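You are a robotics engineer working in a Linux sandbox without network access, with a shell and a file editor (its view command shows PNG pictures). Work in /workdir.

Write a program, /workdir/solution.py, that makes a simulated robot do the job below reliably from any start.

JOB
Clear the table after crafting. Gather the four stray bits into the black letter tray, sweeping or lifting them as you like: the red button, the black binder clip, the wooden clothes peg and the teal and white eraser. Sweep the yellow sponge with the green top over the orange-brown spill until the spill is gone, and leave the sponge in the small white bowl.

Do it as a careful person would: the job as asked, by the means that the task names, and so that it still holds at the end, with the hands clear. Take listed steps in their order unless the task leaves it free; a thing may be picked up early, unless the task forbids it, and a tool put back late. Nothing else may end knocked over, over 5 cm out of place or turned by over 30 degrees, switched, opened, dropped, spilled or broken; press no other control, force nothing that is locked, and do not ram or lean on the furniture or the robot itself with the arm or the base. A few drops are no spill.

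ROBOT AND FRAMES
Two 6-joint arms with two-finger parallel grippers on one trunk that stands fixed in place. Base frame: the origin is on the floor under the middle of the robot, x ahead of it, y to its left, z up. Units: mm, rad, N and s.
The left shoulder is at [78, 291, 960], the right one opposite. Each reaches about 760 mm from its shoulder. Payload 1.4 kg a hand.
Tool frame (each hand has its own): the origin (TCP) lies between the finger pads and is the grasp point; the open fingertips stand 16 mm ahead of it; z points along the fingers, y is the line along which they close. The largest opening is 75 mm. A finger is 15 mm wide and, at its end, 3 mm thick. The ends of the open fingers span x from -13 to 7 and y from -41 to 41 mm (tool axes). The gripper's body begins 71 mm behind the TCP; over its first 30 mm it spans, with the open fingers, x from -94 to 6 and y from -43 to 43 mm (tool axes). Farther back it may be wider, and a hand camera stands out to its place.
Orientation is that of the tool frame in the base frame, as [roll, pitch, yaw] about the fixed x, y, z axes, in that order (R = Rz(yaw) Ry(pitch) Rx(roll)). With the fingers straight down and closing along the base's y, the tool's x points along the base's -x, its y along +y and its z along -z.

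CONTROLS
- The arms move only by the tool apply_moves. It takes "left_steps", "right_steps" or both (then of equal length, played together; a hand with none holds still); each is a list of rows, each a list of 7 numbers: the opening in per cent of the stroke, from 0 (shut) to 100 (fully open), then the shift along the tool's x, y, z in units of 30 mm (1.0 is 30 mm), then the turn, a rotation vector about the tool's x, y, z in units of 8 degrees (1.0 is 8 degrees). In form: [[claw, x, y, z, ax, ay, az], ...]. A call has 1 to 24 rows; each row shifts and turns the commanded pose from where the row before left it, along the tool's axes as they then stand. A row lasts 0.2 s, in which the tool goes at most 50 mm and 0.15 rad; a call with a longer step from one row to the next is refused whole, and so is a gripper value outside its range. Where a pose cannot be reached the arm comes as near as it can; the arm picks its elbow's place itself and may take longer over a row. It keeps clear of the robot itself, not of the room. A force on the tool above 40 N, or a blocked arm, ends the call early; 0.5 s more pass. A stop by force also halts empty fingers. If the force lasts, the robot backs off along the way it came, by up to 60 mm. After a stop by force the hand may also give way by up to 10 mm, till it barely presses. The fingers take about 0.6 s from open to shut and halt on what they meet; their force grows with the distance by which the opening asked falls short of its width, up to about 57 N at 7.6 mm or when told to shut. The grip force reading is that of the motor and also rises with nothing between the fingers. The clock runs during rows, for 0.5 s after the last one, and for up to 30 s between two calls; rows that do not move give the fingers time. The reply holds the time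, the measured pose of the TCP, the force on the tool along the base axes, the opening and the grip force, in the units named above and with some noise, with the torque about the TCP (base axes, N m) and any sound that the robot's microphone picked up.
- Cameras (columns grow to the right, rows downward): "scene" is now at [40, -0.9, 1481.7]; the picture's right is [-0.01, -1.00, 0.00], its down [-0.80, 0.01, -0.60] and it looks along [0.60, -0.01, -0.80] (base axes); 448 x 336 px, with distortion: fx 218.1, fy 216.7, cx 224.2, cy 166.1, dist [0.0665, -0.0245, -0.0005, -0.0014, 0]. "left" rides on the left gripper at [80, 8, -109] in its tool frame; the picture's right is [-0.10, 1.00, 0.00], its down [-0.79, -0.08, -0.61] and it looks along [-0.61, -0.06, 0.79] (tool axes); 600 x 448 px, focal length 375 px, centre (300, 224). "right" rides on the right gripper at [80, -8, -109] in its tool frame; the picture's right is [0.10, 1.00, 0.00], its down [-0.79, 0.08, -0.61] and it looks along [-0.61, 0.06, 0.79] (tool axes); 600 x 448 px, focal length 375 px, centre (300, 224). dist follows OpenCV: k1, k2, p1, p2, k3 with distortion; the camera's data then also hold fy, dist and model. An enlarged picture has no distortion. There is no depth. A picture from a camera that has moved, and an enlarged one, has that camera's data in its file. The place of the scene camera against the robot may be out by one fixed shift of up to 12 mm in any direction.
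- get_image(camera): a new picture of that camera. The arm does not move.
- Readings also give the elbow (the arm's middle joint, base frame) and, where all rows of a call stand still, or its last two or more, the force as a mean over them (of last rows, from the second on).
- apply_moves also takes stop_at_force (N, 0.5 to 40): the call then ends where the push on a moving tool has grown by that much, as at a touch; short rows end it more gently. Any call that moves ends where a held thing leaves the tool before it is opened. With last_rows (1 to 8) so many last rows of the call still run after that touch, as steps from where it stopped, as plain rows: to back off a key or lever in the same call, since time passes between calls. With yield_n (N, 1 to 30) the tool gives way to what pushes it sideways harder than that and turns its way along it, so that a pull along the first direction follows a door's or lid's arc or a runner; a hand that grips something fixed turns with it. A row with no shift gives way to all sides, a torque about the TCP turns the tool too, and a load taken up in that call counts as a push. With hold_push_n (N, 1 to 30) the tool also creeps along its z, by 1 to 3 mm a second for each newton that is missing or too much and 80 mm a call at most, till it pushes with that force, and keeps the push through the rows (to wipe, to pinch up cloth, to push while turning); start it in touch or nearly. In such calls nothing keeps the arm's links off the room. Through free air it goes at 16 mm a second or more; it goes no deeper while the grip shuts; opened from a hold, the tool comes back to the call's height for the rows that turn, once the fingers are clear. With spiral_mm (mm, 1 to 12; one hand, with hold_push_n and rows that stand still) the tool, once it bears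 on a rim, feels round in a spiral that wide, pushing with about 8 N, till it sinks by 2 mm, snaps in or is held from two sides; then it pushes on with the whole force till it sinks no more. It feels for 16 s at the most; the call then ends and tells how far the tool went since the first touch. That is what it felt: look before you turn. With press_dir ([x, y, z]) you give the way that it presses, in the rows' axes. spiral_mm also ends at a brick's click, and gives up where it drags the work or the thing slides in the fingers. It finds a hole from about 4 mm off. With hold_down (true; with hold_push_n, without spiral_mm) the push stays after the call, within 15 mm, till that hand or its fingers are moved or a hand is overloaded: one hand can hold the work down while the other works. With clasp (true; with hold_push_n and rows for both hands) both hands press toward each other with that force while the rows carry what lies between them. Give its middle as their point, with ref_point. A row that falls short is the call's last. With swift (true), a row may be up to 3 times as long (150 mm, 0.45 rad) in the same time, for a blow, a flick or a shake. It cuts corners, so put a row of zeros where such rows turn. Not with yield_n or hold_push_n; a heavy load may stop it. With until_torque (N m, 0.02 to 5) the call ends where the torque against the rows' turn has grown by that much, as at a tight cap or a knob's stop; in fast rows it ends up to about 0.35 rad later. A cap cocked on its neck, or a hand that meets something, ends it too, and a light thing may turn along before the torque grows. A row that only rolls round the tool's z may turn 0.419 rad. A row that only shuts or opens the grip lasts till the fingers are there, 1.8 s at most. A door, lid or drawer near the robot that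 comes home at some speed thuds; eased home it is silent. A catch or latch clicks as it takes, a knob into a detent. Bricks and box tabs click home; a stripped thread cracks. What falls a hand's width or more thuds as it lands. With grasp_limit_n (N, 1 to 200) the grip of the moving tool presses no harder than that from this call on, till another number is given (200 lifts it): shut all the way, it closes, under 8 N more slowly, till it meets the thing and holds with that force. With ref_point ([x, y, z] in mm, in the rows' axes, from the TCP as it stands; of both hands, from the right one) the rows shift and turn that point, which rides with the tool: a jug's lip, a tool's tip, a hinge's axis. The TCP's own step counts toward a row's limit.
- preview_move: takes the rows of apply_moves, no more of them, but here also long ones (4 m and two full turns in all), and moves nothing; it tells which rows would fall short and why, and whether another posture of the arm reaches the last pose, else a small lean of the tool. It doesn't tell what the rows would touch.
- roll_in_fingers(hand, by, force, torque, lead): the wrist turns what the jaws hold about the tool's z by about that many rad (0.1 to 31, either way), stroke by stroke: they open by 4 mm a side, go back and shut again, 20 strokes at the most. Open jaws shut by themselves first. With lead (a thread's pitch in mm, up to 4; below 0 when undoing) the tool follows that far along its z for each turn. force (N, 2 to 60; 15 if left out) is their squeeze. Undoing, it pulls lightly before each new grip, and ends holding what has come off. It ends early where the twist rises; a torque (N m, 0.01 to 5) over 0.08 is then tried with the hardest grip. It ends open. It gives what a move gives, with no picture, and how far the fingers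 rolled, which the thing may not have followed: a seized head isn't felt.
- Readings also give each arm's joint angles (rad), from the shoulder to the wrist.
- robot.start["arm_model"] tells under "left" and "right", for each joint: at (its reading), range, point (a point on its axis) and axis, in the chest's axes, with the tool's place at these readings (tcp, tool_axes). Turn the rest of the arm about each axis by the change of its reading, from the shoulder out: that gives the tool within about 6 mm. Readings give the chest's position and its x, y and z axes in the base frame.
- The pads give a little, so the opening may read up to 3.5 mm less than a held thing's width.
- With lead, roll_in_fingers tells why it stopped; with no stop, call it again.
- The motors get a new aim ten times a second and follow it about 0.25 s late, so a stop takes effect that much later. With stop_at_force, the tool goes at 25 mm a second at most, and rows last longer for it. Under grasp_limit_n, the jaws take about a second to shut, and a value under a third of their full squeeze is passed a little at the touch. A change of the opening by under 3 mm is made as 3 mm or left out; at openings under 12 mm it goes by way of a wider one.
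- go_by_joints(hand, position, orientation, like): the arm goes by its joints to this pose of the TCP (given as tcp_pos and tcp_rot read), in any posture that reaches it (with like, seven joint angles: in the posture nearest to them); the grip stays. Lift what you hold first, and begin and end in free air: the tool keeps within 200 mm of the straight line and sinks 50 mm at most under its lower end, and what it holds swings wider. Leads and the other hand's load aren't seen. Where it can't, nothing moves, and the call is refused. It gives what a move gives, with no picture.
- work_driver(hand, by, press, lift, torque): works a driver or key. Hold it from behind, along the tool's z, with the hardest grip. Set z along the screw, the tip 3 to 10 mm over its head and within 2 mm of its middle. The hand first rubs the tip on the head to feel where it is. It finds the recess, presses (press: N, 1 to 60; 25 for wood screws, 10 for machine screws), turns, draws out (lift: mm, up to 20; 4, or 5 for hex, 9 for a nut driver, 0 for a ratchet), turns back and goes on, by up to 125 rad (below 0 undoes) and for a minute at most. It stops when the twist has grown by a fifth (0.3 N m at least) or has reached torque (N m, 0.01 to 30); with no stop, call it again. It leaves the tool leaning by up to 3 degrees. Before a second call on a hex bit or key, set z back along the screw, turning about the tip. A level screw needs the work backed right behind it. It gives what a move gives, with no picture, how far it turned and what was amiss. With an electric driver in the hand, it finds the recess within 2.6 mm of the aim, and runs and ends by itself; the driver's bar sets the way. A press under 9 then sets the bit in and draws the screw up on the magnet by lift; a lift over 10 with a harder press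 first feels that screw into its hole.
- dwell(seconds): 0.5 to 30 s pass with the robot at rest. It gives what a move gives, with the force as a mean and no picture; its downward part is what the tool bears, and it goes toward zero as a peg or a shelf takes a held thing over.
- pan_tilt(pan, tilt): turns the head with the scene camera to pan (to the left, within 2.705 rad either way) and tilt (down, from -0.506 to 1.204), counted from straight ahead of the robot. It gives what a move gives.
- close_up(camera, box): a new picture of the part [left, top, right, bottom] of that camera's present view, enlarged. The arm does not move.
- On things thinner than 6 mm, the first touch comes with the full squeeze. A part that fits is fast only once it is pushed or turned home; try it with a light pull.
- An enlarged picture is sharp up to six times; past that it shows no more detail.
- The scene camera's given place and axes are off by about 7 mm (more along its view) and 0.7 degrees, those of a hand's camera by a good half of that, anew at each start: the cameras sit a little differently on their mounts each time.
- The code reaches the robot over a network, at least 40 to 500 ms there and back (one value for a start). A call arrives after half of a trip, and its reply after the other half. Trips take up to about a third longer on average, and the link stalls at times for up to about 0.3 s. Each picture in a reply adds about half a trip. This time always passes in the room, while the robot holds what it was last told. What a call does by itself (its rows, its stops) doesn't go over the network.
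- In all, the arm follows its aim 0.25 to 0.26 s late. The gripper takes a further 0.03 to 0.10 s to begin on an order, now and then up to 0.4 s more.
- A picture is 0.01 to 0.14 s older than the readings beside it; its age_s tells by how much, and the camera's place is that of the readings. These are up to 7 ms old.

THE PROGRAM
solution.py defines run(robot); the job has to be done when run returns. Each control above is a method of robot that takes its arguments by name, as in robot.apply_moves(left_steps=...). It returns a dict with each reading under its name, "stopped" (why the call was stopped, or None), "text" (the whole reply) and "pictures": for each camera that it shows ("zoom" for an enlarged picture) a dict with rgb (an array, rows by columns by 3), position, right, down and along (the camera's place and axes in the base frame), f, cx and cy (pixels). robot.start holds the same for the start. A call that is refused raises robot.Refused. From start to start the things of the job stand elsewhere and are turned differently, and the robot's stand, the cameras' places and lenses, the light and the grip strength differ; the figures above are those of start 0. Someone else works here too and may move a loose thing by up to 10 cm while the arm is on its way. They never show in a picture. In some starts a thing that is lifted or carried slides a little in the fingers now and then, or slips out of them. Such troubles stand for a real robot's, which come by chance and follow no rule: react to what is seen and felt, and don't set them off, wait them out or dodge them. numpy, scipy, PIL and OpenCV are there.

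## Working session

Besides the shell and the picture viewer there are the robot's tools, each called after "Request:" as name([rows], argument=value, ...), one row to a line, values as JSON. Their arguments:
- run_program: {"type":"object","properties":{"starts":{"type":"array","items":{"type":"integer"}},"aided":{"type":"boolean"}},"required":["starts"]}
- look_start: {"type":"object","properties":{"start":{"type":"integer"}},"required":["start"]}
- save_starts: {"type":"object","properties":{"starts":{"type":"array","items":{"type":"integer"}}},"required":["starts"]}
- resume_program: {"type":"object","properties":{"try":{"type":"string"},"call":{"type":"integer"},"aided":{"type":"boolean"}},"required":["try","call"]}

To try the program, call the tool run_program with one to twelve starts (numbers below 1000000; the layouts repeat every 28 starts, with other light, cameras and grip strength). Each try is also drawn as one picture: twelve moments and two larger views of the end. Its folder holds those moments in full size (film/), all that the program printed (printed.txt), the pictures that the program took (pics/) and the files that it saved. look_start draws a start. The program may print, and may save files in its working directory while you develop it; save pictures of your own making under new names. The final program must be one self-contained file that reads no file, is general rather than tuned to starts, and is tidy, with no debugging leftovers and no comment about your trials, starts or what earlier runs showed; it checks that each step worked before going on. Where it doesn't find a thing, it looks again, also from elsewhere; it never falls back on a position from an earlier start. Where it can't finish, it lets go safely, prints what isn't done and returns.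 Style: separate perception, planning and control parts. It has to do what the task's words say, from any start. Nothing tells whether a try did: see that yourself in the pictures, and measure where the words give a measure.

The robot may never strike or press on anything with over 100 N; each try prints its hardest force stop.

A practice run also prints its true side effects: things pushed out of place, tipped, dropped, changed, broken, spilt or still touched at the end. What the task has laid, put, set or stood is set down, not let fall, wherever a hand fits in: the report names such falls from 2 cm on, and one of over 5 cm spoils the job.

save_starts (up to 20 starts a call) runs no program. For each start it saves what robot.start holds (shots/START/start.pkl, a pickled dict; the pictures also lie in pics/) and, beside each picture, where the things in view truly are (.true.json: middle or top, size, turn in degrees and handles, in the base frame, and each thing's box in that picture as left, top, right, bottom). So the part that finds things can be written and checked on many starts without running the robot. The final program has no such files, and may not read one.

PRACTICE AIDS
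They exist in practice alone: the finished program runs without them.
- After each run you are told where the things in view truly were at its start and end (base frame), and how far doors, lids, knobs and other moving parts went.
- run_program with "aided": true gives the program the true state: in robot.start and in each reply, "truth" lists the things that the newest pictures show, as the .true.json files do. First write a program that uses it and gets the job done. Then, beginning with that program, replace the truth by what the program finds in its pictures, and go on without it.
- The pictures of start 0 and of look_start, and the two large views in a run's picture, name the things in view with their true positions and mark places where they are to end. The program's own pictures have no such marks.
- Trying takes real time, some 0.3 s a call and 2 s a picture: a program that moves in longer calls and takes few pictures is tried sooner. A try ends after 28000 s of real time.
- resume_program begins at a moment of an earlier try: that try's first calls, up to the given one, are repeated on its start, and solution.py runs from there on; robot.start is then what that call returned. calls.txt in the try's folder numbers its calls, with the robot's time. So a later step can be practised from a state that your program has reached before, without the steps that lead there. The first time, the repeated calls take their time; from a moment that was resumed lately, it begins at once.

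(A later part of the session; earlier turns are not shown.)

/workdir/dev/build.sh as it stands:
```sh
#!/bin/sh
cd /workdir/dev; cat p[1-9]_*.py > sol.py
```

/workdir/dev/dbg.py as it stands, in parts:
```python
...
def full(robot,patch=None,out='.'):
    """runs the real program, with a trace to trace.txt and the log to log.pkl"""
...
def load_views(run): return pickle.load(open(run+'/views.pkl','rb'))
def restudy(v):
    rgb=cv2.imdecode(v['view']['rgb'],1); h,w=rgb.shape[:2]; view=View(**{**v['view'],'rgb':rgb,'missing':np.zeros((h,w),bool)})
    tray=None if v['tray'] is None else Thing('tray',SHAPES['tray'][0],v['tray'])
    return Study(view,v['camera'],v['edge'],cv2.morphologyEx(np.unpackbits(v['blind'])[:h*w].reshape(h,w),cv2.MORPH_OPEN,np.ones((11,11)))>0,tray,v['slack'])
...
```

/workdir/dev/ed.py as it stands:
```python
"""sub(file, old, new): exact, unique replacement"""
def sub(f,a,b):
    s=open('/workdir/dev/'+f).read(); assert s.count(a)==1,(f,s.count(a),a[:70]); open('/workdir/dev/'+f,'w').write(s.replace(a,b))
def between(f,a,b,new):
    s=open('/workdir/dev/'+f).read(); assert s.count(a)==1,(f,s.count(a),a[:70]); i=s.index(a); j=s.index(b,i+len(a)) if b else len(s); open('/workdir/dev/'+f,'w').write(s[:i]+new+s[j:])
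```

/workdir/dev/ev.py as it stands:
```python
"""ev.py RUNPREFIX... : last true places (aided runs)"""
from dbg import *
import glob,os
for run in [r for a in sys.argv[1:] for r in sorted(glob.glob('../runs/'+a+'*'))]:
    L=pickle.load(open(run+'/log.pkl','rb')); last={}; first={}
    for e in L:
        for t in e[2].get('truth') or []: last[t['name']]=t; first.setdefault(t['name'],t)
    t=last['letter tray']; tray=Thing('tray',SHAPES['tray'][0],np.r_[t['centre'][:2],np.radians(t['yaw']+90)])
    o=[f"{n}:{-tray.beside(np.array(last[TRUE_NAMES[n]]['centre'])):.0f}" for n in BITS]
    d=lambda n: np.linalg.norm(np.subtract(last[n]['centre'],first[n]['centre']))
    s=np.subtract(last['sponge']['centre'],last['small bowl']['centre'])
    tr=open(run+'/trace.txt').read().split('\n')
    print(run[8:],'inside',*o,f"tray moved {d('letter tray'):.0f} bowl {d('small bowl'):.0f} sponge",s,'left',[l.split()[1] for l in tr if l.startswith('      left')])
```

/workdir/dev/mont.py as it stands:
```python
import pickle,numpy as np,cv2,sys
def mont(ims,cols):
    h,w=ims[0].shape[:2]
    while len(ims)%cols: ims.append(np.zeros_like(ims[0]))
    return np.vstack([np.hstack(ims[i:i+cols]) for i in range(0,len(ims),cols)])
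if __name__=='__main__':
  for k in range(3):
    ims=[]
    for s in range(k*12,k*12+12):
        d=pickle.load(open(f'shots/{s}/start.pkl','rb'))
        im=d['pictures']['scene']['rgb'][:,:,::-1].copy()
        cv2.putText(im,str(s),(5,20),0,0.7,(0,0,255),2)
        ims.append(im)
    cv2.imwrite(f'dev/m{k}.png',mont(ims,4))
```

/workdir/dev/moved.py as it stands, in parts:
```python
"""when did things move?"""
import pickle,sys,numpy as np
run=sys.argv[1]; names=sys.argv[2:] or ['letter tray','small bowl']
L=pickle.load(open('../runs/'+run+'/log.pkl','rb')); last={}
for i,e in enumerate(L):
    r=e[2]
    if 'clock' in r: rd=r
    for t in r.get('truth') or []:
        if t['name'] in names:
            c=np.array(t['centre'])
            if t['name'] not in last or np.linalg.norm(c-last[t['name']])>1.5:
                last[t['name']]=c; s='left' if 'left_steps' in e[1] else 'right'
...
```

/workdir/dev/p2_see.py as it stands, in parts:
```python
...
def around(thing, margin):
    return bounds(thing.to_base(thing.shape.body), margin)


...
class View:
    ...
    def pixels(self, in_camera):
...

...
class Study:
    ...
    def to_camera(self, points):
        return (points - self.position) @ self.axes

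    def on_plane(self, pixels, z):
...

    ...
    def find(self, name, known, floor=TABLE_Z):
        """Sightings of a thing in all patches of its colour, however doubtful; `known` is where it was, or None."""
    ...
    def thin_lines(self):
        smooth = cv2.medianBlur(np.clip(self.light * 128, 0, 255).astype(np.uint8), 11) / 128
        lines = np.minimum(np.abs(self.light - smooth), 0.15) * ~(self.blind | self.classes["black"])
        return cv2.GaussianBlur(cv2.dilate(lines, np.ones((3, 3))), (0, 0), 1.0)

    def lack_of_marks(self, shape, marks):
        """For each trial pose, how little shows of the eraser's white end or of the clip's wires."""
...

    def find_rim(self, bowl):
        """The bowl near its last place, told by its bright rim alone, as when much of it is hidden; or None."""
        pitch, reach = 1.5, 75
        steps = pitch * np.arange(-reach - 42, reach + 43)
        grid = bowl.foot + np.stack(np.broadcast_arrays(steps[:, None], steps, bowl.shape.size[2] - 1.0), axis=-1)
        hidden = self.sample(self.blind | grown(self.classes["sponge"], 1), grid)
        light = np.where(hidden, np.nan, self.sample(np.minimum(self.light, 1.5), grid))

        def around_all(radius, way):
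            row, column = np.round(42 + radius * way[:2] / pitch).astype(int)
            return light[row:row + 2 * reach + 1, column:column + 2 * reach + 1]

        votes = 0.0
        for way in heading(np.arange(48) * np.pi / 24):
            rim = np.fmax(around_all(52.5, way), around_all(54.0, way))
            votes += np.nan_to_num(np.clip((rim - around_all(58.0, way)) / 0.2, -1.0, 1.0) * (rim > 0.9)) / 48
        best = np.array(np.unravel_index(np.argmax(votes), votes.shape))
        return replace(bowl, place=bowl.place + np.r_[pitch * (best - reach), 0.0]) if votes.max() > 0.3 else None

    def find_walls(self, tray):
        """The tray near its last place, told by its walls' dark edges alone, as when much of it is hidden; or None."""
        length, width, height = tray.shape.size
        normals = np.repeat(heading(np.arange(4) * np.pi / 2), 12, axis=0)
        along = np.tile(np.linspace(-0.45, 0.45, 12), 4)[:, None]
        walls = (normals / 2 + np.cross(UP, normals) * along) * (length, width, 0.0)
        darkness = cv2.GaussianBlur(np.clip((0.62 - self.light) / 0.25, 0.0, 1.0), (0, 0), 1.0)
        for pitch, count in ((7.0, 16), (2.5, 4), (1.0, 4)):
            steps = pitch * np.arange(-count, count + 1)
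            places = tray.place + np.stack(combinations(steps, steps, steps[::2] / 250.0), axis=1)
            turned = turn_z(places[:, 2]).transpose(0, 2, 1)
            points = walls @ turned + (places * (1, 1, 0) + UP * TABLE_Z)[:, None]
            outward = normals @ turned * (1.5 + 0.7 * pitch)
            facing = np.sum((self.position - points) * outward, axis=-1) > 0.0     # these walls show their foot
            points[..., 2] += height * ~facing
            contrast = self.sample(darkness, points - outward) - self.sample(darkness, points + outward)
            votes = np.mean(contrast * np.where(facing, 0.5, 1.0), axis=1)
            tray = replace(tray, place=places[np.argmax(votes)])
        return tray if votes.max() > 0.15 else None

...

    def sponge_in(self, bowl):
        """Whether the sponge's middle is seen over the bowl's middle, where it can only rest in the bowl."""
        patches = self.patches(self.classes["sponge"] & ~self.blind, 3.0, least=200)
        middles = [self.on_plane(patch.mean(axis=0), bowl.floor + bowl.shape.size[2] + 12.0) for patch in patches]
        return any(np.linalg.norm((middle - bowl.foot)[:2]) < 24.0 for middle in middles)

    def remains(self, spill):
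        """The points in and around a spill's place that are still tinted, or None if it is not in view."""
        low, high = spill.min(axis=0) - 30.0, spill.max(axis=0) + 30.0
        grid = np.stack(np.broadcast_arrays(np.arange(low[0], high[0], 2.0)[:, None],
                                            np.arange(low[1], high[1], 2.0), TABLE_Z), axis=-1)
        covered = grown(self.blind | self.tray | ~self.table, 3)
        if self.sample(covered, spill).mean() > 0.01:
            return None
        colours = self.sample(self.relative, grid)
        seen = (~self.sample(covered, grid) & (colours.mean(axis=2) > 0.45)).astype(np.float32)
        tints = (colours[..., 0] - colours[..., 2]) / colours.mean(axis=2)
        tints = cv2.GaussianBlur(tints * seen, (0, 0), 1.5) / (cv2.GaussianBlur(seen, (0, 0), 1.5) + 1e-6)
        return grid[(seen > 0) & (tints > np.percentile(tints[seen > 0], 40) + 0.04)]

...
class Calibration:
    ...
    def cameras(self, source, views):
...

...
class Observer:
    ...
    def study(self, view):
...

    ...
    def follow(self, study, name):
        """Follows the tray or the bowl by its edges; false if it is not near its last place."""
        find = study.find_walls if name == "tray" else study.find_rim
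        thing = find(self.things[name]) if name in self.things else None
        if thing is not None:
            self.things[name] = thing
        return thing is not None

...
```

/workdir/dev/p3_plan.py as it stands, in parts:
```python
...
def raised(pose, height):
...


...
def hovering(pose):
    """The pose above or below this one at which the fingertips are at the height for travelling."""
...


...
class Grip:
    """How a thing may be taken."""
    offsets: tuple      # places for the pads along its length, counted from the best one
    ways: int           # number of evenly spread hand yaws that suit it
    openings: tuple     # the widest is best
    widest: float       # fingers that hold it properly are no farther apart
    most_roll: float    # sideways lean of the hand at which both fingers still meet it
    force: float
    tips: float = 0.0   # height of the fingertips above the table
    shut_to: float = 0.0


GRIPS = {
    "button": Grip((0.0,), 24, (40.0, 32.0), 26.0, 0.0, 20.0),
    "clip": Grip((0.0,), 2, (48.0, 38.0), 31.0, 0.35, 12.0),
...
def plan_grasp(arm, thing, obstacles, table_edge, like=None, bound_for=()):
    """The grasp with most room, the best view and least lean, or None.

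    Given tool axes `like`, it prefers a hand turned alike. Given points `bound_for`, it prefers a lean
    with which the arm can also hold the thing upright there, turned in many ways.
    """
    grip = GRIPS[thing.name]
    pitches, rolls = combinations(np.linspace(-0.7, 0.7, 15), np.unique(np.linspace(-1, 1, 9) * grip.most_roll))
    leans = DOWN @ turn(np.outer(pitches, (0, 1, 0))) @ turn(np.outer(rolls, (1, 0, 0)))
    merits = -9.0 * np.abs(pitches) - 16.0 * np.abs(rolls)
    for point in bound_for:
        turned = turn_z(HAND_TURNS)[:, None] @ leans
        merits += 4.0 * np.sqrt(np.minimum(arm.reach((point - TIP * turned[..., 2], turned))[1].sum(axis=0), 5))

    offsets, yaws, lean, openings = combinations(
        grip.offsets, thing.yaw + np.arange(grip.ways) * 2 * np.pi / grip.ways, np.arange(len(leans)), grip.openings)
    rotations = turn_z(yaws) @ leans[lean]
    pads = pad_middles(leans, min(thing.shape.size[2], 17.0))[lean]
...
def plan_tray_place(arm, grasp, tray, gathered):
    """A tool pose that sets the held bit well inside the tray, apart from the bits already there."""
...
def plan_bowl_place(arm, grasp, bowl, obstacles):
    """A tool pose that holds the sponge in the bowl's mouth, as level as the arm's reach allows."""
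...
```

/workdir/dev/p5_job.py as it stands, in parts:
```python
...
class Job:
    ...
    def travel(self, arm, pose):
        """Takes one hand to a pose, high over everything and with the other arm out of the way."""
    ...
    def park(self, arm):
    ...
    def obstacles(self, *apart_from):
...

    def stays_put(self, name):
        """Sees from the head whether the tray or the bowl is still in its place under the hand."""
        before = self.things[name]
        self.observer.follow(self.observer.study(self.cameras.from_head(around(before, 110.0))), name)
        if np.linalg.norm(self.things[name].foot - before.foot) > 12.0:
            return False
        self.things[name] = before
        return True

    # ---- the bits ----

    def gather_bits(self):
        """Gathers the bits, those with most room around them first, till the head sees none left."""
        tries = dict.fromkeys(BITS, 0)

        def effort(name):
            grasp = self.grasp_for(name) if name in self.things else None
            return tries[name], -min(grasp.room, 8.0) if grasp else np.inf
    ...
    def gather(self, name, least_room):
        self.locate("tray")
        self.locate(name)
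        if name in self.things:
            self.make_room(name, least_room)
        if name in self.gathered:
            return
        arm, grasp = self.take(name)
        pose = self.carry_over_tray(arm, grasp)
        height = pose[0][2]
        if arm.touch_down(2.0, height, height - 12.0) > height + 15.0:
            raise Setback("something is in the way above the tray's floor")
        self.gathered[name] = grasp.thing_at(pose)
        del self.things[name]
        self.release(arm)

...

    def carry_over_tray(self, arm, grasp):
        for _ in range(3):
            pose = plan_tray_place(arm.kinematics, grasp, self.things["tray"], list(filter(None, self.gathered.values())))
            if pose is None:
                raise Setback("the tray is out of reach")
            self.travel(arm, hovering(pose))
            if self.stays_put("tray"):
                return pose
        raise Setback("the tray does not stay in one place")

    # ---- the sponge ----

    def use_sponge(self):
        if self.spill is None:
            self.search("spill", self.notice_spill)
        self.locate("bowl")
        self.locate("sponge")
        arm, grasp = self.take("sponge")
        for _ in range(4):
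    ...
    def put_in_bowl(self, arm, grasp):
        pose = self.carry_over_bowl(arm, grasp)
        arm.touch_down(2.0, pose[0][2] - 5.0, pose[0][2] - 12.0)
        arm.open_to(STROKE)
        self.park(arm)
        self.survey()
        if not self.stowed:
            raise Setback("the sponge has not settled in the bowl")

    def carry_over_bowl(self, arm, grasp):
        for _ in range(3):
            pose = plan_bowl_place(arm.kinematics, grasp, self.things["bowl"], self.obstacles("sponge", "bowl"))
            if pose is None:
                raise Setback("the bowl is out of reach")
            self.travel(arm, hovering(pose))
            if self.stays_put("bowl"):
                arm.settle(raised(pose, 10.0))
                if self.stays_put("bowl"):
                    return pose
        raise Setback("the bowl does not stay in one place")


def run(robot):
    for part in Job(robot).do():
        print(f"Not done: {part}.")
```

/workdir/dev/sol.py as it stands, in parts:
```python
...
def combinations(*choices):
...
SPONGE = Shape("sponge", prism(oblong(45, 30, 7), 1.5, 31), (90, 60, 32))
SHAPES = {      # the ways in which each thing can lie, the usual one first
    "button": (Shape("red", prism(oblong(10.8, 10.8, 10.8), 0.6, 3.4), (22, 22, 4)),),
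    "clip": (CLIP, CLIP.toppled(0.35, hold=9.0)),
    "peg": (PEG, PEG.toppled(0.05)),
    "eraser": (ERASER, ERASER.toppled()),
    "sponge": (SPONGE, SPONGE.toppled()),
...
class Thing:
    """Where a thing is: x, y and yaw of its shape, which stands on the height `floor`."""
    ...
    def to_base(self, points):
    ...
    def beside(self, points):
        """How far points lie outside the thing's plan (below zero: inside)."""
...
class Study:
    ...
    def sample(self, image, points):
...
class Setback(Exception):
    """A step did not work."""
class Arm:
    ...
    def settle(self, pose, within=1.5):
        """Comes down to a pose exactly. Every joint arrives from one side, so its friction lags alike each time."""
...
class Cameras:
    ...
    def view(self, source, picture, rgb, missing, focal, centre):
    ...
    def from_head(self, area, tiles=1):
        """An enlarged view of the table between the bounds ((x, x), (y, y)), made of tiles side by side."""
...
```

View /workdir/dev/v.png

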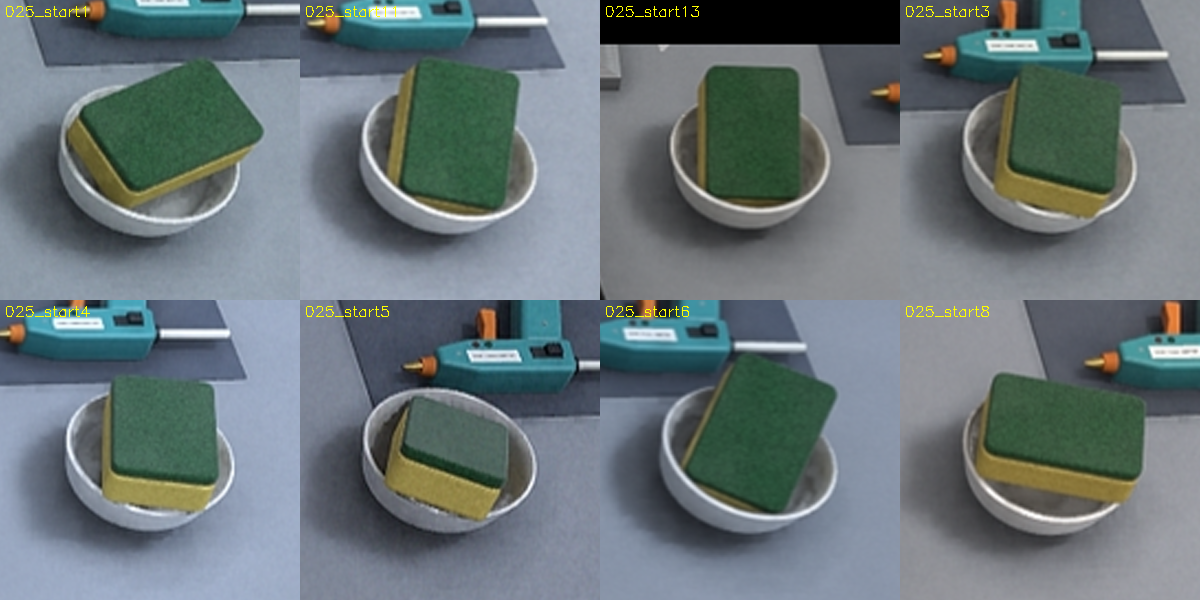

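```bash
cd /workdir/dev; cat > t_top.py <<'E'
from dbg import *
import glob
for run in [r for a in sys.argv[1:] for r in sorted(glob.glob('../runs/'+a+'*'))]:
    V=load_views(run); out=[]; n=0
    for k,v in V.items():
        if 'sponge' not in v['things'] or v['view']['source']=='left' or (v['view']['source']=='scene' and k>30): continue
        st=restudy(v); t=Thing('sponge',SPONGE,v['things']['sponge']); g=t.to_base(np.c_[np.stack(combinations(np.linspace(-25,25,9),np.linspace(-12,12,5)),1),np.full(45,32.)])
        if st.sample(st.blind,g).any(): continue
        c=st.sample(st.relative,g); c=c/(c.mean(1,keepdims=True)+.05); c=np.median(c,0); out.append(f"{v['view']['source'][0]}{c[1]-c[2]:.2f}/{c[1]-c[0]:.2f}")
    print(run[8:],*out)
E
python t_top.py 025; sed -n '/^\[6[0-9]\] gather/,/^\[85/p' ../runs/025_start6/trace.txt | cut -c1-150;  sed -n '/^\[[78][0-9]\] gather/,/^\[99/p' ../runs/025_start13/trace.txt | cut -c1-150; python pics.py ../runs/025_start11 4 400 168:184; cp v.png v1.png; python pics.py ../runs/025_start13 4 400 80:99;  python moved.py 025_start13 button | cut -c1-150 | head -5; python moved.py 025_start6 button 'binder clip' 'clothes peg' eraser | awk '$1>60 && $1<90' | cut -c1-150
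```

```text
025_start1 r0.44/0.51 r0.44/0.52 r0.44/0.52 r0.44/0.52 r0.41/0.48 r0.40/0.46
025_start11 r0.43/0.51 r0.43/0.51 r0.43/0.51 r0.43/0.51 r0.41/0.48 r0.39/0.44
025_start13 r0.43/0.49 r0.43/0.49 r0.41/0.46 r0.31/0.33 r0.28/0.30
025_start3 r0.44/0.53 r0.44/0.51 r0.39/0.46 r0.44/0.52 r0.38/0.44 r0.37/0.41
025_start4 r0.42/0.50 r0.44/0.52 r0.43/0.52 r0.34/0.39 r0.31/0.35
025_start5 r0.44/0.53 r0.44/0.53 r0.44/0.54 r0.39/0.45 r0.36/0.41 r0.53/-0.12 r0.35/0.39 r0.51/-0.05 r0.50/-0.12 r0.52/-0.11
025_start6 r0.43/0.52 r0.43/0.51 r0.44/0.53 r0.38/0.44 r0.35/0.41
025_start8 r0.44/0.50 r0.44/0.51 r0.45/0.52 r0.44/0.51 r0.43/0.49
[69] gather ['button']
[69] make_room ['button']
  open_to t=132.8 tipz 97.2  F [-3.9, 1.9, -0.2] gap 40.0 grip 0.0 
  settle t=141.8 tipz 12.0 err(tool) [0.7 2.  1.8] rot [-0.5  0.1 -0.2] F [-2.1, 1.1, 0.2] gap 40.0 grip 0.1 
  touch_down t=146.5 tipz 0.6  F [-0.4, 1.2, 5.0] gap 40.0 grip 0.4 
  shut t=150.1 tipz 0.8  F [1.0, 0.9, 6.0] gap 20.7 grip 16.3 
[85] Setback: it has slipped from the fingers.
[73] gather ['button']
[73] make_room ['button']
  open_to t=131.0 tipz 100.8  F [-6.3, 0.9, -0.2] gap 40.0 grip 0.0 
  settle t=141.1 tipz 12.6 err(tool) [ 1.6 -1.1  0.8] rot [ 0.4  0.4 -0.1] F [-5.2, 0.0, 1.2] gap 40.0 grip 0.1 
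  open_to t=147.7 tipz 101.1  F [-2.6, -1.6, 0.4] gap 40.0 grip 0.1 
  settle t=158.9 tipz 15.3 err(tool) [-1.1  0.6 -0.9] rot [-0.   0.1  0.4] F [1.7, 0.8, 0.6] gap 40.0 grip 0.0 
  touch_down t=163.4 tipz 1.2  F [2.3, 1.9, 4.6] gap 40.0 grip 0.3 
  shut t=167.6 tipz 1.2  F [3.0, 0.5, 4.4] gap 0.0 grip 1.8 
[99] Setback: the fingers have missed the button.
5 close_up ['camera', 'box'] button [536. 201. 762.] 133.0 0 right [202.1, -569.6, 970.9] [-2.4, 4.5, -2.6] 75.0
78 apply_moves [] button [608. 243. 762.] 130.0 0 left [538.4, 198.5, 792.9] [-4.0, 0.8, 0.4] 40.0
98 apply_moves ['grasp_limit_n'] button [583. 272. 762.] -118.0 0 left [611.2, 240.8, 778.7] [3.0, 1.0, 4.4] 0.0
209 apply_moves ['grasp_limit_n'] button [586. 273. 762.] -119.0 0 left [585.9, 277.9, 779.5] [2.2, 1.2, 4.7] 20.7
211 apply_moves [] button [581. 272. 828.] -119.0 2 left [581.4, 277.5, 846.8] [-5.4, -0.5, -1.6] 20.7
83 apply_moves [] button [368. 142. 841.] 128.0 1 left [366.4, 139.4, 856.9] [0.1, -0.2, -1.1] 20.7
84 apply_moves [] button [369. 142. 859.] 128.0 1 left [368.0, 139.9, 875.6] [6.5, -2.1, -0.3] 20.7
85 apply_moves [] button [408. 112. 762.] -47.0 180 left [418.3, 75.3, 878.6] [0.6, 0.0, 0.3] 0.0
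```

View /workdir/dev/v1.png

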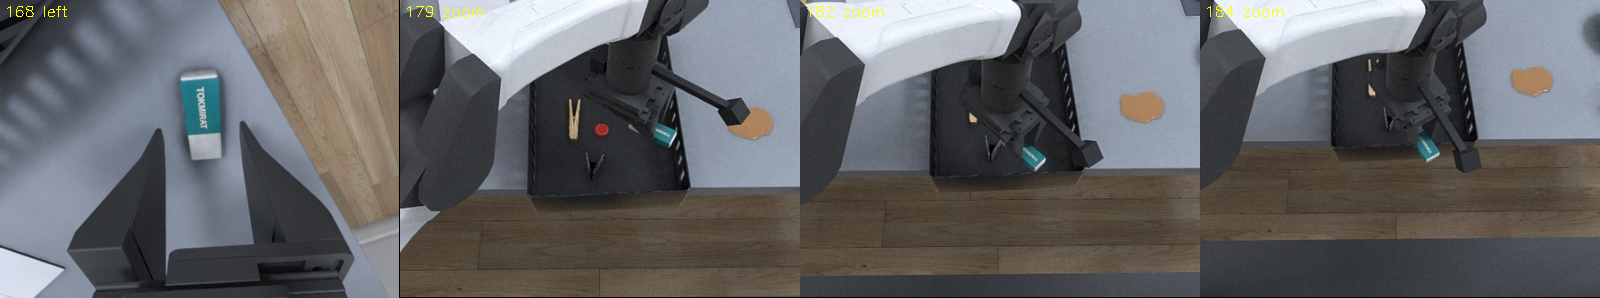

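View /workdir/dev/v.png

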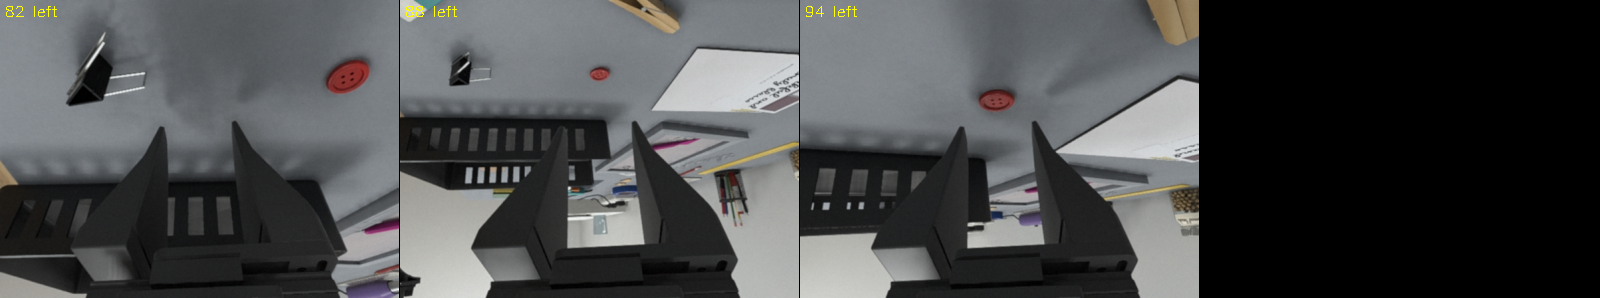

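```bash
cd /workdir/dev; python - <<'E'
from ed import *
between('p2_see.py','''    def sponge_in(self, bowl):''','''    def remains(''','''    def sponge_in(self, bowl):
        """Whether most of the sponge is seen over the bowl's mouth, where it can only rest in the bowl."""
        patches = self.patches(self.classes["sponge"] & ~self.blind, 3.0, least=200)
        height = bowl.floor + bowl.shape.size[2] + 12.0
        return any(np.mean(bowl.beside(self.on_plane(patch, height)) < 3.0) > 0.7 for patch in patches)

''')
sub('p2_see.py','''(0, 0), 1.0)
        for pitch, count''','''(0, 0), 1.0)
        darkness[self.blind] = np.nan
        for pitch, count''')
sub('p2_see.py','''            votes = np.mean(contrast * np.where(facing, 0.5, 1.0), axis=1)
            tray = replace(tray, place=places[np.argmax(votes)])''','''            votes = np.mean(np.nan_to_num(contrast) * np.where(facing, 0.5, 1.0), axis=1)
            shifts = np.linalg.norm(places[:, :2] - tray.place[:2], axis=1)
            tray = replace(tray, place=places[np.argmax(votes - 0.0004 * shifts)])''')
between('p5_job.py','''    def stays_put(self, name):''','''    # ---- the bits ----''','''    def carry_over(self, arm, name, plan):
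        """Brings a held thing just above its planned pose in the tray or the bowl, following these if they move."""
        confirmed = False
        for _ in range(4):
            pose = plan()
            if pose is None:
                raise Setback(f"the {name} is out of reach")
            self.travel(arm, hovering(pose))
            if name == "bowl":
                arm.settle(raised(pose, 10.0))
            if confirmed or self.moved(name) is None:
                return pose
            self.park(arm)          # since the arm hides much, a clear look has the last word
            moved = self.moved(name)
            self.things[name], confirmed = moved or self.things[name], moved is None
        raise Setback(f"the {name} does not stay in one place")

    def moved(self, name):
        """The tray or the bowl in its new place, if the head sees that it has been moved; else None."""
        before = self.things[name]
        seen = self.observer.study(self.cameras.from_head(around(before, 110.0))).follow(before)
        return seen if seen and np.linalg.norm(seen.foot - before.foot) > 12.0 else None

''')
between('p5_job.py','''    def carry_over_tray(''','''    # ---- the sponge''','')
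between('p5_job.py','''
    def carry_over_bowl(''','''

def run(''','')
sub('p5_job.py','''        pose = self.carry_over_tray(arm, grasp)
''','''        others = list(filter(None, self.gathered.values()))
        pose = self.carry_over(arm, "tray", lambda: plan_tray_place(arm.kinematics, grasp, self.things["tray"], others))
''')
sub('p5_job.py','''        pose = self.carry_over_bowl(arm, grasp)
''','''        others = self.obstacles("sponge", "bowl")
        pose = self.carry_over(arm, "bowl", lambda: plan_bowl_place(arm.kinematics, grasp, self.things["bowl"], others))
''')
sub('p2_see.py','''        find = study.find_walls if name == "tray" else study.find_rim
        thing = find(self.things[name]) if name in self.things else None
''','''        thing = study.follow(self.things[name]) if name in self.things else None
''')
sub('p2_see.py','''    def find_rim(self, bowl):
        """The bowl near its last place, told by its bright rim alone, as when much of it is hidden; or None."""
''','''    def follow(self, thing):
        """The tray or the bowl near its last place, told by its edges alone, as when much of it is hidden; or None."""
        return self.find_walls(thing) if thing.name == "tray" else self.find_rim(thing)

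    def find_rim(self, bowl):
''')
sub('p2_see.py','''        """The tray near its last place, told by its walls' dark edges alone, as when much of it is hidden; or None."""
''','')
sub('p3_plan.py','''    force: float
''','''    force: float
    fuss: float = 1.0   # how much a lean of the hand counts against a grasp
''')
sub('p3_plan.py','''26.0, 0.0, 20.0),''','''26.0, 0.0, 20.0, fuss=3.0),''')
sub('p3_plan.py','''merits = -9.0 * np.abs(pitches) - 16.0 * np.abs(rolls)''','''merits = -grip.fuss * (9.0 * np.abs(pitches) + 16.0 * np.abs(rolls))''')
E
sh build.sh; cat > t_walls.py <<'E'
"""find_walls / find_rim under the hand: false shifts, and recovery from a displaced guess"""
from dbg import *
import glob
rng=np.random.default_rng(0); name=sys.argv[1]
for run in [r for a in sys.argv[2:] for r in sorted(glob.glob('../runs/'+a+'*'))]:
    V=load_views(run); out=[]; ref=None
    for k,v in V.items():
        if v['view']['source']!='scene' or name not in v['things']: continue
        st=restudy(v)
        if st.view.rgb.shape[1]>1000: ref=v['things'][name]; continue
        t=Thing(name,SHAPES[name][0],ref); p=st.view.pixels(st.to_camera(t.foot)); h,w=st.blind.shape
        if abs(p[0]/w-.5)>.2: continue
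        s=st.follow(t); a=-1 if s is None else np.linalg.norm(s.foot-t.foot); b=[]
        for ang in np.arange(4)*np.pi/2:
            s=st.follow(replace(t,place=t.place+np.r_[55*np.cos(ang),55*np.sin(ang),0])); b.append(-1 if s is None else round(np.linalg.norm(s.foot-t.foot)))
        out.append(f"{a:.0f}{b}".replace(' ',''))
    print(run[8:],*out,flush=True)
E
python t_walls.py tray 025 020; python t_walls.py bowl 025; python t_bowl.py 025 | grep -c True
```

```text
025_start1 7[7,7,7,7] 7[7,102,100,102] 7[7,7,7,7] -1[-1,-1,-1,-1]
025_start11 4[5,4,4,4] 5[5,6,82,6] 4[4,4,4,5] -1[-1,-1,-1,-1] -1[-1,-1,-1,-1] -1[-1,-1,-1,-1] 3[3,3,81,3]
025_start13 5[5,5,5,5] 6[6,5,5,6] 5[7,6,5,5] 5[5,6,5,5]
025_start3 4[3,4,4,5] 2[2,2,2,4] 4[3,4,4,4] 2[1,2,2,2]
025_start4 7[7,7,6,6] 6[6,6,6,6] 6[6,6,6,6] 6[6,6,6,6]
025_start5 -1[-1,-1,-1,-1] 0[0,0,0,0] 0[0,0,0,0] 1[1,1,1,0]
025_start6 5[5,5,6,6] 5[5,5,5,5] 5[5,5,5,5] 6[6,5,5,5]
025_start8 2[2,2,0,2] 3[3,3,3,3] 2[2,2,2,2] 2[2,2,2,2]
020_start18 7[6,5,7,7] 7[8,8,7,7] 5[5,5,5,5] 5[5,6,6,5]
020_start19 1[2,1,1,1] 1[1,1,25,1] 1[1,1,36,1] 2[1,1,2,1]
020_start2 1[0,1,1,0] 1[1,1,1,1] -1[-1,-1,-1,-1] 1[1,1,2,1]
020_start26 1[2,2,1,3] 2[2,1,2,1] 2[2,2,2,2] 5[4,5,90,5]
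025_start1 2[2,2,1,2] 0[0,2,2,2]
025_start11 0[2,2,2,2] 2[1,1,2,2]
025_start13 -1[-1,-1,-1,-1] 2[2,2,2,2] 0[3,2,0,0]
025_start3 0[0,0,1,1] 2[2,1,0,2]
025_start4 2[1,1,2,2] 2[2,2,2,2]
025_start5 0[3,1,3,2] 3[3,2,3,4]
025_start6 0[0,2,1,1] 2[1,1,2,2]
025_start8 2[2,2,2,2] 2[2,2,1,2]
8
```

```bash
cd /workdir/dev; python - <<'E'
from ed import *
between('p5_job.py','''            if confirmed or self.moved(name) is None:''','''    # ---- the bits ----''','''            if confirmed or self.look_again(name)[1] < 12.0:
                return pose
            self.park(arm)          # since the arm hides much, a clear look has the last word
            self.things[name], shift = self.look_again(name)
            confirmed = shift < 12.0
        raise Setback(f"the {name} does not stay in one place")

    def look_again(self, name):
        """The tray or the bowl as the head sees it now, and how far that is from its last place."""
        before = self.things[name]
        seen = self.observer.study(self.cameras.from_head(around(before, 110.0))).follow(before)
        return (seen, np.linalg.norm(seen.foot - before.foot)) if seen else (before, np.inf)

''')
E
sh build.sh
```

```text
(no output)
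```

Request:
run_program(starts=[0,7,14,15,16,17,21,22], aided=true)

```text
start 0: the program ran to its end; ended at 657 s after 372 calls; force stops 0; side effects: none; picture: runs/026_start0/film.png
truly, at the start (base frame, mm): button middle [384.0, 273.0, 762.0], turned -130.0 degrees; letter tray middle [490.0, 0.0, 792.0], turned -90.0 degrees; binder clip middle [481.0, 316.0, 772.0], turned -79.0 degrees; clothes peg middle [576.0, 182.0, 765.0], turned 148.0 degrees; eraser middle [448.0, 246.0, 766.0], turned 110.0 degrees; sponge middle [433.0, -357.0, 776.0]; small bowl middle [569.0, -405.0, 783.0], turned 102.0 degrees; binder clip jaw middle [493.0, 312.0, 772.0], turned to -0.0 degrees (shut 0.0, open 40.0); clothes peg jaw middle [568.0, 177.0, 765.0], turned to -0.0 degrees (shut 0.0, open 22.0)
truly, at the end (base frame, mm): button middle [484.0, 62.0, 766.0], turned 127.0 degrees; letter tray middle [490.0, 0.0, 792.0], turned -90.0 degrees; binder clip middle [422.0, 42.0, 765.0], turned 127.0 degrees; clothes peg middle [504.0, 8.0, 769.0], turned 163.0 degrees; eraser middle [423.0, -38.0, 770.0], turned 50.0 degrees; sponge middle [582.0, -459.0, 813.0]; small bowl middle [577.0, -455.0, 783.0], turned 101.0 degrees
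truly, parts that move: binder clip jaw turns from 0 (shut) to 40 (open) degrees: -0 at the start, -0 to 8.6 on the way, -0 at the end; clothes peg jaw turns from 0 (shut) to 22 (open) degrees: -0 at the start, -0 to -0 on the way, -0 at the end; glue gun switch slides from 0 (shut) to 8 (open) mm: 0 at the start, 0 to 0 on the way, 0 at the end; loaded glue stick slides from 0 (shut) to 50 (open) mm: 0 at the start, 0 to 0 on the way, 0 at the end; glue gun trigger slides from 0 (shut) to 12 (open) mm: -0 at the start, -0 to -0 on the way, -0 at the end
[73] Setback: the bowl has been moved.
[158] Setback: it has slipped from the fingers.

start 7: the program ran to its end; ended at 405 s after 256 calls; force stops 0; side effects: none; picture: runs/026_start7/film.png
truly, at the start (base frame, mm): button middle [451.0, 211.0, 762.0], turned 39.0 degrees; letter tray middle [520.0, 71.0, 792.0], turned 89.0 degrees; binder clip middle [570.0, 256.0, 772.0], turned 10.0 degrees; clothes peg middle [513.0, 353.0, 765.0], turned -106.0 degrees; eraser middle [433.0, 257.0, 766.0], turned 131.0 degrees; sponge middle [451.0, -369.0, 776.0]; small bowl middle [608.0, -346.0, 783.0], turned 151.0 degrees; clothes peg jaw middle [520.0, 346.0, 765.0], turned to -0.0 degrees (shut 0.0, open 22.0)
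truly, at the end (base frame, mm): button middle [452.0, 26.0, 766.0], turned 9.0 degrees; letter tray middle [520.0, 71.0, 792.0], turned 89.0 degrees; clothes peg middle [448.0, 111.0, 769.0], turned -45.0 degrees; eraser middle [552.0, 112.0, 770.0], turned -168.0 degrees; sponge middle [616.0, -348.0, 809.0]; small bowl middle [608.0, -346.0, 783.0], turned 151.0 degrees
truly, parts that move: clothes peg jaw turns from 0 (shut) to 22 (open) degrees: -0 at the start, -0 to -0 on the way, -0 at the end; binder clip jaw turns from 0 (shut) to 40 (open) degrees: -0 at the start, -0 to 14.9 on the way, -0 at the end; glue gun switch slides from 0 (shut) to 8 (open) mm: 0 at the start, 0 to 0 on the way, 0 at the end; loaded glue stick slides from 0 (shut) to 50 (open) mm: 0 at the start, 0 to 0 on the way, 0 at the end; glue gun trigger slides from 0 (shut) to 12 (open) mm: -0 at the start, -0 to -0 on the way, -0 at the end
[256] Not done: the spill is not gone.

start 14: the program ran to its end; ended at 467 s after 295 calls; force stops 0; side effects: none; picture: runs/026_start14/film.png
truly, at the start (base frame, mm): button middle [426.0, 199.0, 762.0], turned 35.0 degrees; letter tray middle [440.0, 0.0, 792.0], turned -90.0 degrees; binder clip middle [329.0, 147.0, 772.0], turned -154.0 degrees; clothes peg middle [519.0, 331.0, 765.0], turned 42.0 degrees; eraser middle [384.0, 285.0, 766.0], turned -6.0 degrees; sponge middle [341.0, -324.0, 776.0]; small bowl middle [528.0, -375.0, 783.0], turned 76.0 degrees; clothes peg jaw middle [517.0, 340.0, 765.0], turned to -0.0 degrees (shut 0.0, open 22.0); binder clip jaw middle [329.0, 135.0, 772.0], turned to -0.0 degrees (shut 0.0, open 40.0)
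truly, at the end (base frame, mm): button middle [441.0, -43.0, 766.0], turned 51.0 degrees; letter tray middle [440.0, 0.0, 792.0], turned -90.0 degrees; binder clip middle [486.0, -45.0, 765.0], turned -176.0 degrees; clothes peg middle [430.0, 38.0, 769.0], turned -47.0 degrees; eraser middle [375.0, 0.0, 770.0], turned -6.0 degrees; sponge middle [526.0, -366.0, 809.0]; small bowl middle [528.0, -375.0, 783.0], turned 76.0 degrees
truly, parts that move: clothes peg jaw turns from 0 (shut) to 22 (open) degrees: -0 at the start, -0 to -0 on the way, -0 at the end; binder clip jaw turns from 0 (shut) to 40 (open) degrees: -0 at the start, -0 to 13.6 on the way, -0 at the end; glue gun switch slides from 0 (shut) to 8 (open) mm: 0 at the start, 0 to 0 on the way, 0 at the end; loaded glue stick slides from 0 (shut) to 50 (open) mm: 0 at the start, 0 to 0 on the way, 0 at the end; glue gun trigger slides from 0 (shut) to 12 (open) mm: -0 at the start, -0 to -0 on the way, -0 at the end

start 15: the program ran to its end; ended at 630 s after 354 calls; force stops 0; side effects: none; picture: runs/026_start15/film.png
truly, at the start (base frame, mm): button middle [382.0, 183.0, 762.0], turned -101.0 degrees; letter tray middle [466.0, 23.0, 792.0], turned 97.0 degrees; binder clip middle [504.0, 198.0, 772.0], turned 73.0 degrees; clothes peg middle [557.0, 309.0, 765.0], turned -44.0 degrees; eraser middle [477.0, 281.0, 766.0], turned 24.0 degrees; sponge middle [438.0, -433.0, 776.0]; small bowl middle [582.0, -237.0, 783.0], turned -70.0 degrees; clothes peg jaw middle [566.0, 312.0, 765.0], turned to -0.0 degrees (shut 0.0, open 22.0); binder clip jaw middle [496.0, 206.0, 772.0], turned to -0.0 degrees (shut 0.0, open 40.0)
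truly, at the end (base frame, mm): letter tray middle [465.0, 23.0, 792.0], turned 97.0 degrees; clothes peg middle [465.0, 5.0, 769.0], turned -30.0 degrees; eraser middle [347.0, 50.0, 770.0], turned -36.0 degrees; sponge middle [656.0, -163.0, 810.0]; small bowl middle [649.0, -163.0, 783.0], turned -75.0 degrees
truly, parts that move: clothes peg jaw turns from 0 (shut) to 22 (open) degrees: -0 at the start, -0 to -0 on the way, -0 at the end; binder clip jaw turns from 0 (shut) to 40 (open) degrees: -0 at the start, -0 to 15.8 on the way, -0 at the end; glue gun switch slides from 0 (shut) to 8 (open) mm: 0 at the start, 0 to 0 on the way, 0 at the end; glue gun trigger slides from 0 (shut) to 12 (open) mm: -0 at the start, -0 to -0 on the way, -0 at the end; loaded glue stick slides from 0 (shut) to 50 (open) mm: 0 at the start, 0 to 0 on the way, 0 at the end
[72] Setback: the bowl has been moved.

start 16: the program ran to its end; ended at 586 s after 293 calls; force stops 0; side effects: none; picture: runs/026_start16/film.png
truly, at the start (base frame, mm): button middle [359.0, 156.0, 762.0], turned -7.0 degrees; letter tray middle [455.0, 2.0, 792.0], turned -100.0 degrees; binder clip middle [432.0, 254.0, 772.0], turned -108.0 degrees; clothes peg middle [489.0, 318.0, 765.0], turned 158.0 degrees; eraser middle [382.0, 400.0, 766.0], turned 50.0 degrees; sponge middle [341.0, -433.0, 776.0]; small bowl middle [523.0, -366.0, 783.0], turned -164.0 degrees; binder clip jaw middle [440.0, 245.0, 772.0], turned to -0.0 degrees (shut 0.0, open 40.0); clothes peg jaw middle [481.0, 312.0, 765.0], turned to -0.0 degrees (shut 0.0, open 22.0)
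truly, at the end (base frame, mm): button middle [440.0, -15.0, 766.0], turned -6.0 degrees; letter tray middle [455.0, 2.0, 792.0], turned -100.0 degrees; clothes peg middle [379.0, -1.0, 769.0], turned -141.0 degrees; eraser middle [372.0, 56.0, 770.0], turned -25.0 degrees; sponge middle [527.0, -355.0, 809.0]; small bowl middle [523.0, -366.0, 783.0], turned -164.0 degrees
truly, parts that move: binder clip jaw turns from 0 (shut) to 40 (open) degrees: -0 at the start, -0 to 13 on the way, -0 at the end; clothes peg jaw turns from 0 (shut) to 22 (open) degrees: -0 at the start, -0 to -0 on the way, -0 at the end; glue gun switch slides from 0 (shut) to 8 (open) mm: 0 at the start, 0 to 0 on the way, 0 at the end; loaded glue stick slides from 0 (shut) to 50 (open) mm: 0 at the start, 0 to 0 on the way, 0 at the end; glue gun trigger slides from 0 (shut) to 12 (open) mm: -0 at the start, -0 to -0 on the way, -0 at the end

start 17: the program ran to its end; ended at 610 s after 317 calls; force stops 0; side effects: none; picture: runs/026_start17/film.png
truly, at the start (base frame, mm): button middle [419.0, 187.0, 762.0], turned 11.0 degrees; letter tray middle [516.0, 38.0, 792.0], turned 84.0 degrees; binder clip middle [430.0, 297.0, 772.0], turned 170.0 degrees; clothes peg middle [567.0, 240.0, 765.0], turned 88.0 degrees; eraser middle [467.0, 347.0, 766.0], turned -174.0 degrees; sponge middle [455.0, -342.0, 776.0]; small bowl middle [580.0, -231.0, 783.0], turned -6.0 degrees; binder clip jaw middle [422.0, 288.0, 772.0], turned to -0.0 degrees (shut 0.0, open 40.0)
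truly, at the end (base frame, mm): button middle [462.0, 1.0, 766.0], turned 12.0 degrees; letter tray middle [516.0, 38.0, 792.0], turned 84.0 degrees; clothes peg middle [431.0, 5.0, 769.0], turned 73.0 degrees; eraser middle [428.0, 67.0, 770.0], turned 172.0 degrees; sponge middle [586.0, -231.0, 812.0]; small bowl middle [580.0, -231.0, 783.0], turned -6.0 degrees
truly, parts that move: binder clip jaw turns from 0 (shut) to 40 (open) degrees: -0 at the start, -0 to 9.3 on the way, -0 at the end; clothes peg jaw turns from 0 (shut) to 22 (open) degrees: -0 at the start, -0 to -0 on the way, -0 at the end; glue gun switch slides from 0 (shut) to 8 (open) mm: 0 at the start, 0 to 0 on the way, 0 at the end; glue gun trigger slides from 0 (shut) to 12 (open) mm: -0 at the start, -0 to -0 on the way, -0 at the end; loaded glue stick slides from 0 (shut) to 50 (open) mm: 0 at the start, 0 to 0 on the way, 0 at the end
[142] Setback: the left arm does not get where it is sent.

start 21: the program ran to its end; ended at 508 s after 307 calls; force stops 0; side effects: none; picture: runs/026_start21/film.png
truly, at the start (base frame, mm): button middle [446.0, 195.0, 762.0], turned 56.0 degrees; letter tray middle [478.0, -46.0, 792.0], turned 85.0 degrees; binder clip middle [398.0, 261.0, 772.0], turned -89.0 degrees; clothes peg middle [401.0, 157.0, 765.0], turned 5.0 degrees; eraser middle [325.0, 198.0, 766.0], turned -159.0 degrees; sponge middle [392.0, -431.0, 776.0]; small bowl middle [529.0, -347.0, 783.0], turned 14.0 degrees; binder clip jaw middle [409.0, 255.0, 772.0], turned to -0.0 degrees (shut 0.0, open 40.0); clothes peg jaw middle [405.0, 165.0, 765.0], turned to -0.0 degrees (shut 0.0, open 22.0)
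truly, at the end (base frame, mm): letter tray middle [479.0, -46.0, 792.0], turned 84.0 degrees; binder clip middle [418.0, -88.0, 776.0], turned -129.0 degrees; clothes peg middle [391.0, -29.0, 769.0], turned 5.0 degrees; eraser middle [497.0, -31.0, 770.0], turned 20.0 degrees; sponge middle [536.0, -354.0, 821.0]; small bowl middle [529.0, -347.0, 783.0], turned 14.0 degrees
truly, parts that move: binder clip jaw turns from 0 (shut) to 40 (open) degrees: -0 at the start, -0 to 7.8 on the way, -0 at the end; clothes peg jaw turns from 0 (shut) to 22 (open) degrees: -0 at the start, -0 to -0 on the way, -0 at the end; glue gun switch slides from 0 (shut) to 8 (open) mm: 0 at the start, 0 to 0 on the way, 0 at the end; glue gun trigger slides from 0 (shut) to 12 (open) mm: -0 at the start, -0 to -0 on the way, -0 at the end; loaded glue stick slides from 0 (shut) to 50 (open) mm: 0 at the start, 0 to 0 on the way, 0 at the end

start 22: the program ran to its end; ended at 490 s after 302 calls; force stops 0; side effects: none; picture: runs/026_start22/film.png
truly, at the start (base frame, mm): button middle [514.0, 224.0, 762.0], turned -15.0 degrees; letter tray middle [490.0, 30.0, 792.0], turned -86.0 degrees; binder clip middle [477.0, 293.0, 772.0], turned -156.0 degrees; eraser middle [385.0, 413.0, 766.0], turned 159.0 degrees; sponge middle [414.0, -432.0, 776.0]; small bowl middle [574.0, -226.0, 783.0], turned -101.0 degrees; binder clip jaw middle [475.0, 281.0, 772.0], turned to -0.0 degrees (shut 0.0, open 40.0)
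truly, at the end (base frame, mm): letter tray middle [490.0, 30.0, 792.0], turned -86.0 degrees; eraser middle [406.0, 90.0, 770.0], turned 98.0 degrees; sponge middle [571.0, -225.0, 821.0]; small bowl middle [574.0, -226.0, 783.0], turned -101.0 degrees
truly, parts that move: binder clip jaw turns from 0 (shut) to 40 (open) degrees: -0 at the start, -0 to 10.5 on the way, -0 at the end; clothes peg jaw turns from 0 (shut) to 22 (open) degrees: -0 at the start, -0 to -0 on the way, -0 at the end; glue gun switch slides from 0 (shut) to 8 (open) mm: 0 at the start, 0 to 0 on the way, 0 at the end; glue gun trigger slides from 0 (shut) to 12 (open) mm: -0 at the start, -0 to -0 on the way, -0 at the end; loaded glue stick slides from 0 (shut) to 50 (open) mm: 0 at the start, 0 to 0 on the way, 0 at the end
```

```bash
cd /workdir/dev; python ev.py 026
```

```text
026_start0 inside button:48 clip:68 peg:102 eraser:72 tray moved 0 bowl 51 sponge [ 5. -4. 30.] left ['0']
026_start14 inside button:67 clip:65 peg:72 eraser:85 tray moved 0 bowl 0 sponge [-2.  9. 26.] left ['0']
026_start15 inside button:91 clip:71 peg:92 eraser:36 tray moved 1 bowl 100 sponge [ 7.  0. 27.] left ['0']
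026_start16 inside button:91 clip:74 peg:76 eraser:59 tray moved 0 bowl 0 sponge [ 4. 11. 26.] left ['0']
026_start17 inside button:68 clip:72 peg:68 eraser:59 tray moved 0 bowl 0 sponge [ 6.  0. 29.] left ['0']
026_start21 inside button:53 clip:62 peg:61 eraser:93 tray moved 1 bowl 0 sponge [ 7. -7. 38.] left ['0']
026_start22 inside button:51 clip:73 peg:107 eraser:44 tray moved 0 bowl 0 sponge [-3.  1. 38.] left ['0']
026_start7 inside button:64 clip:84 peg:71 eraser:68 tray moved 0 bowl 0 sponge [ 8. -2. 26.] left []
```

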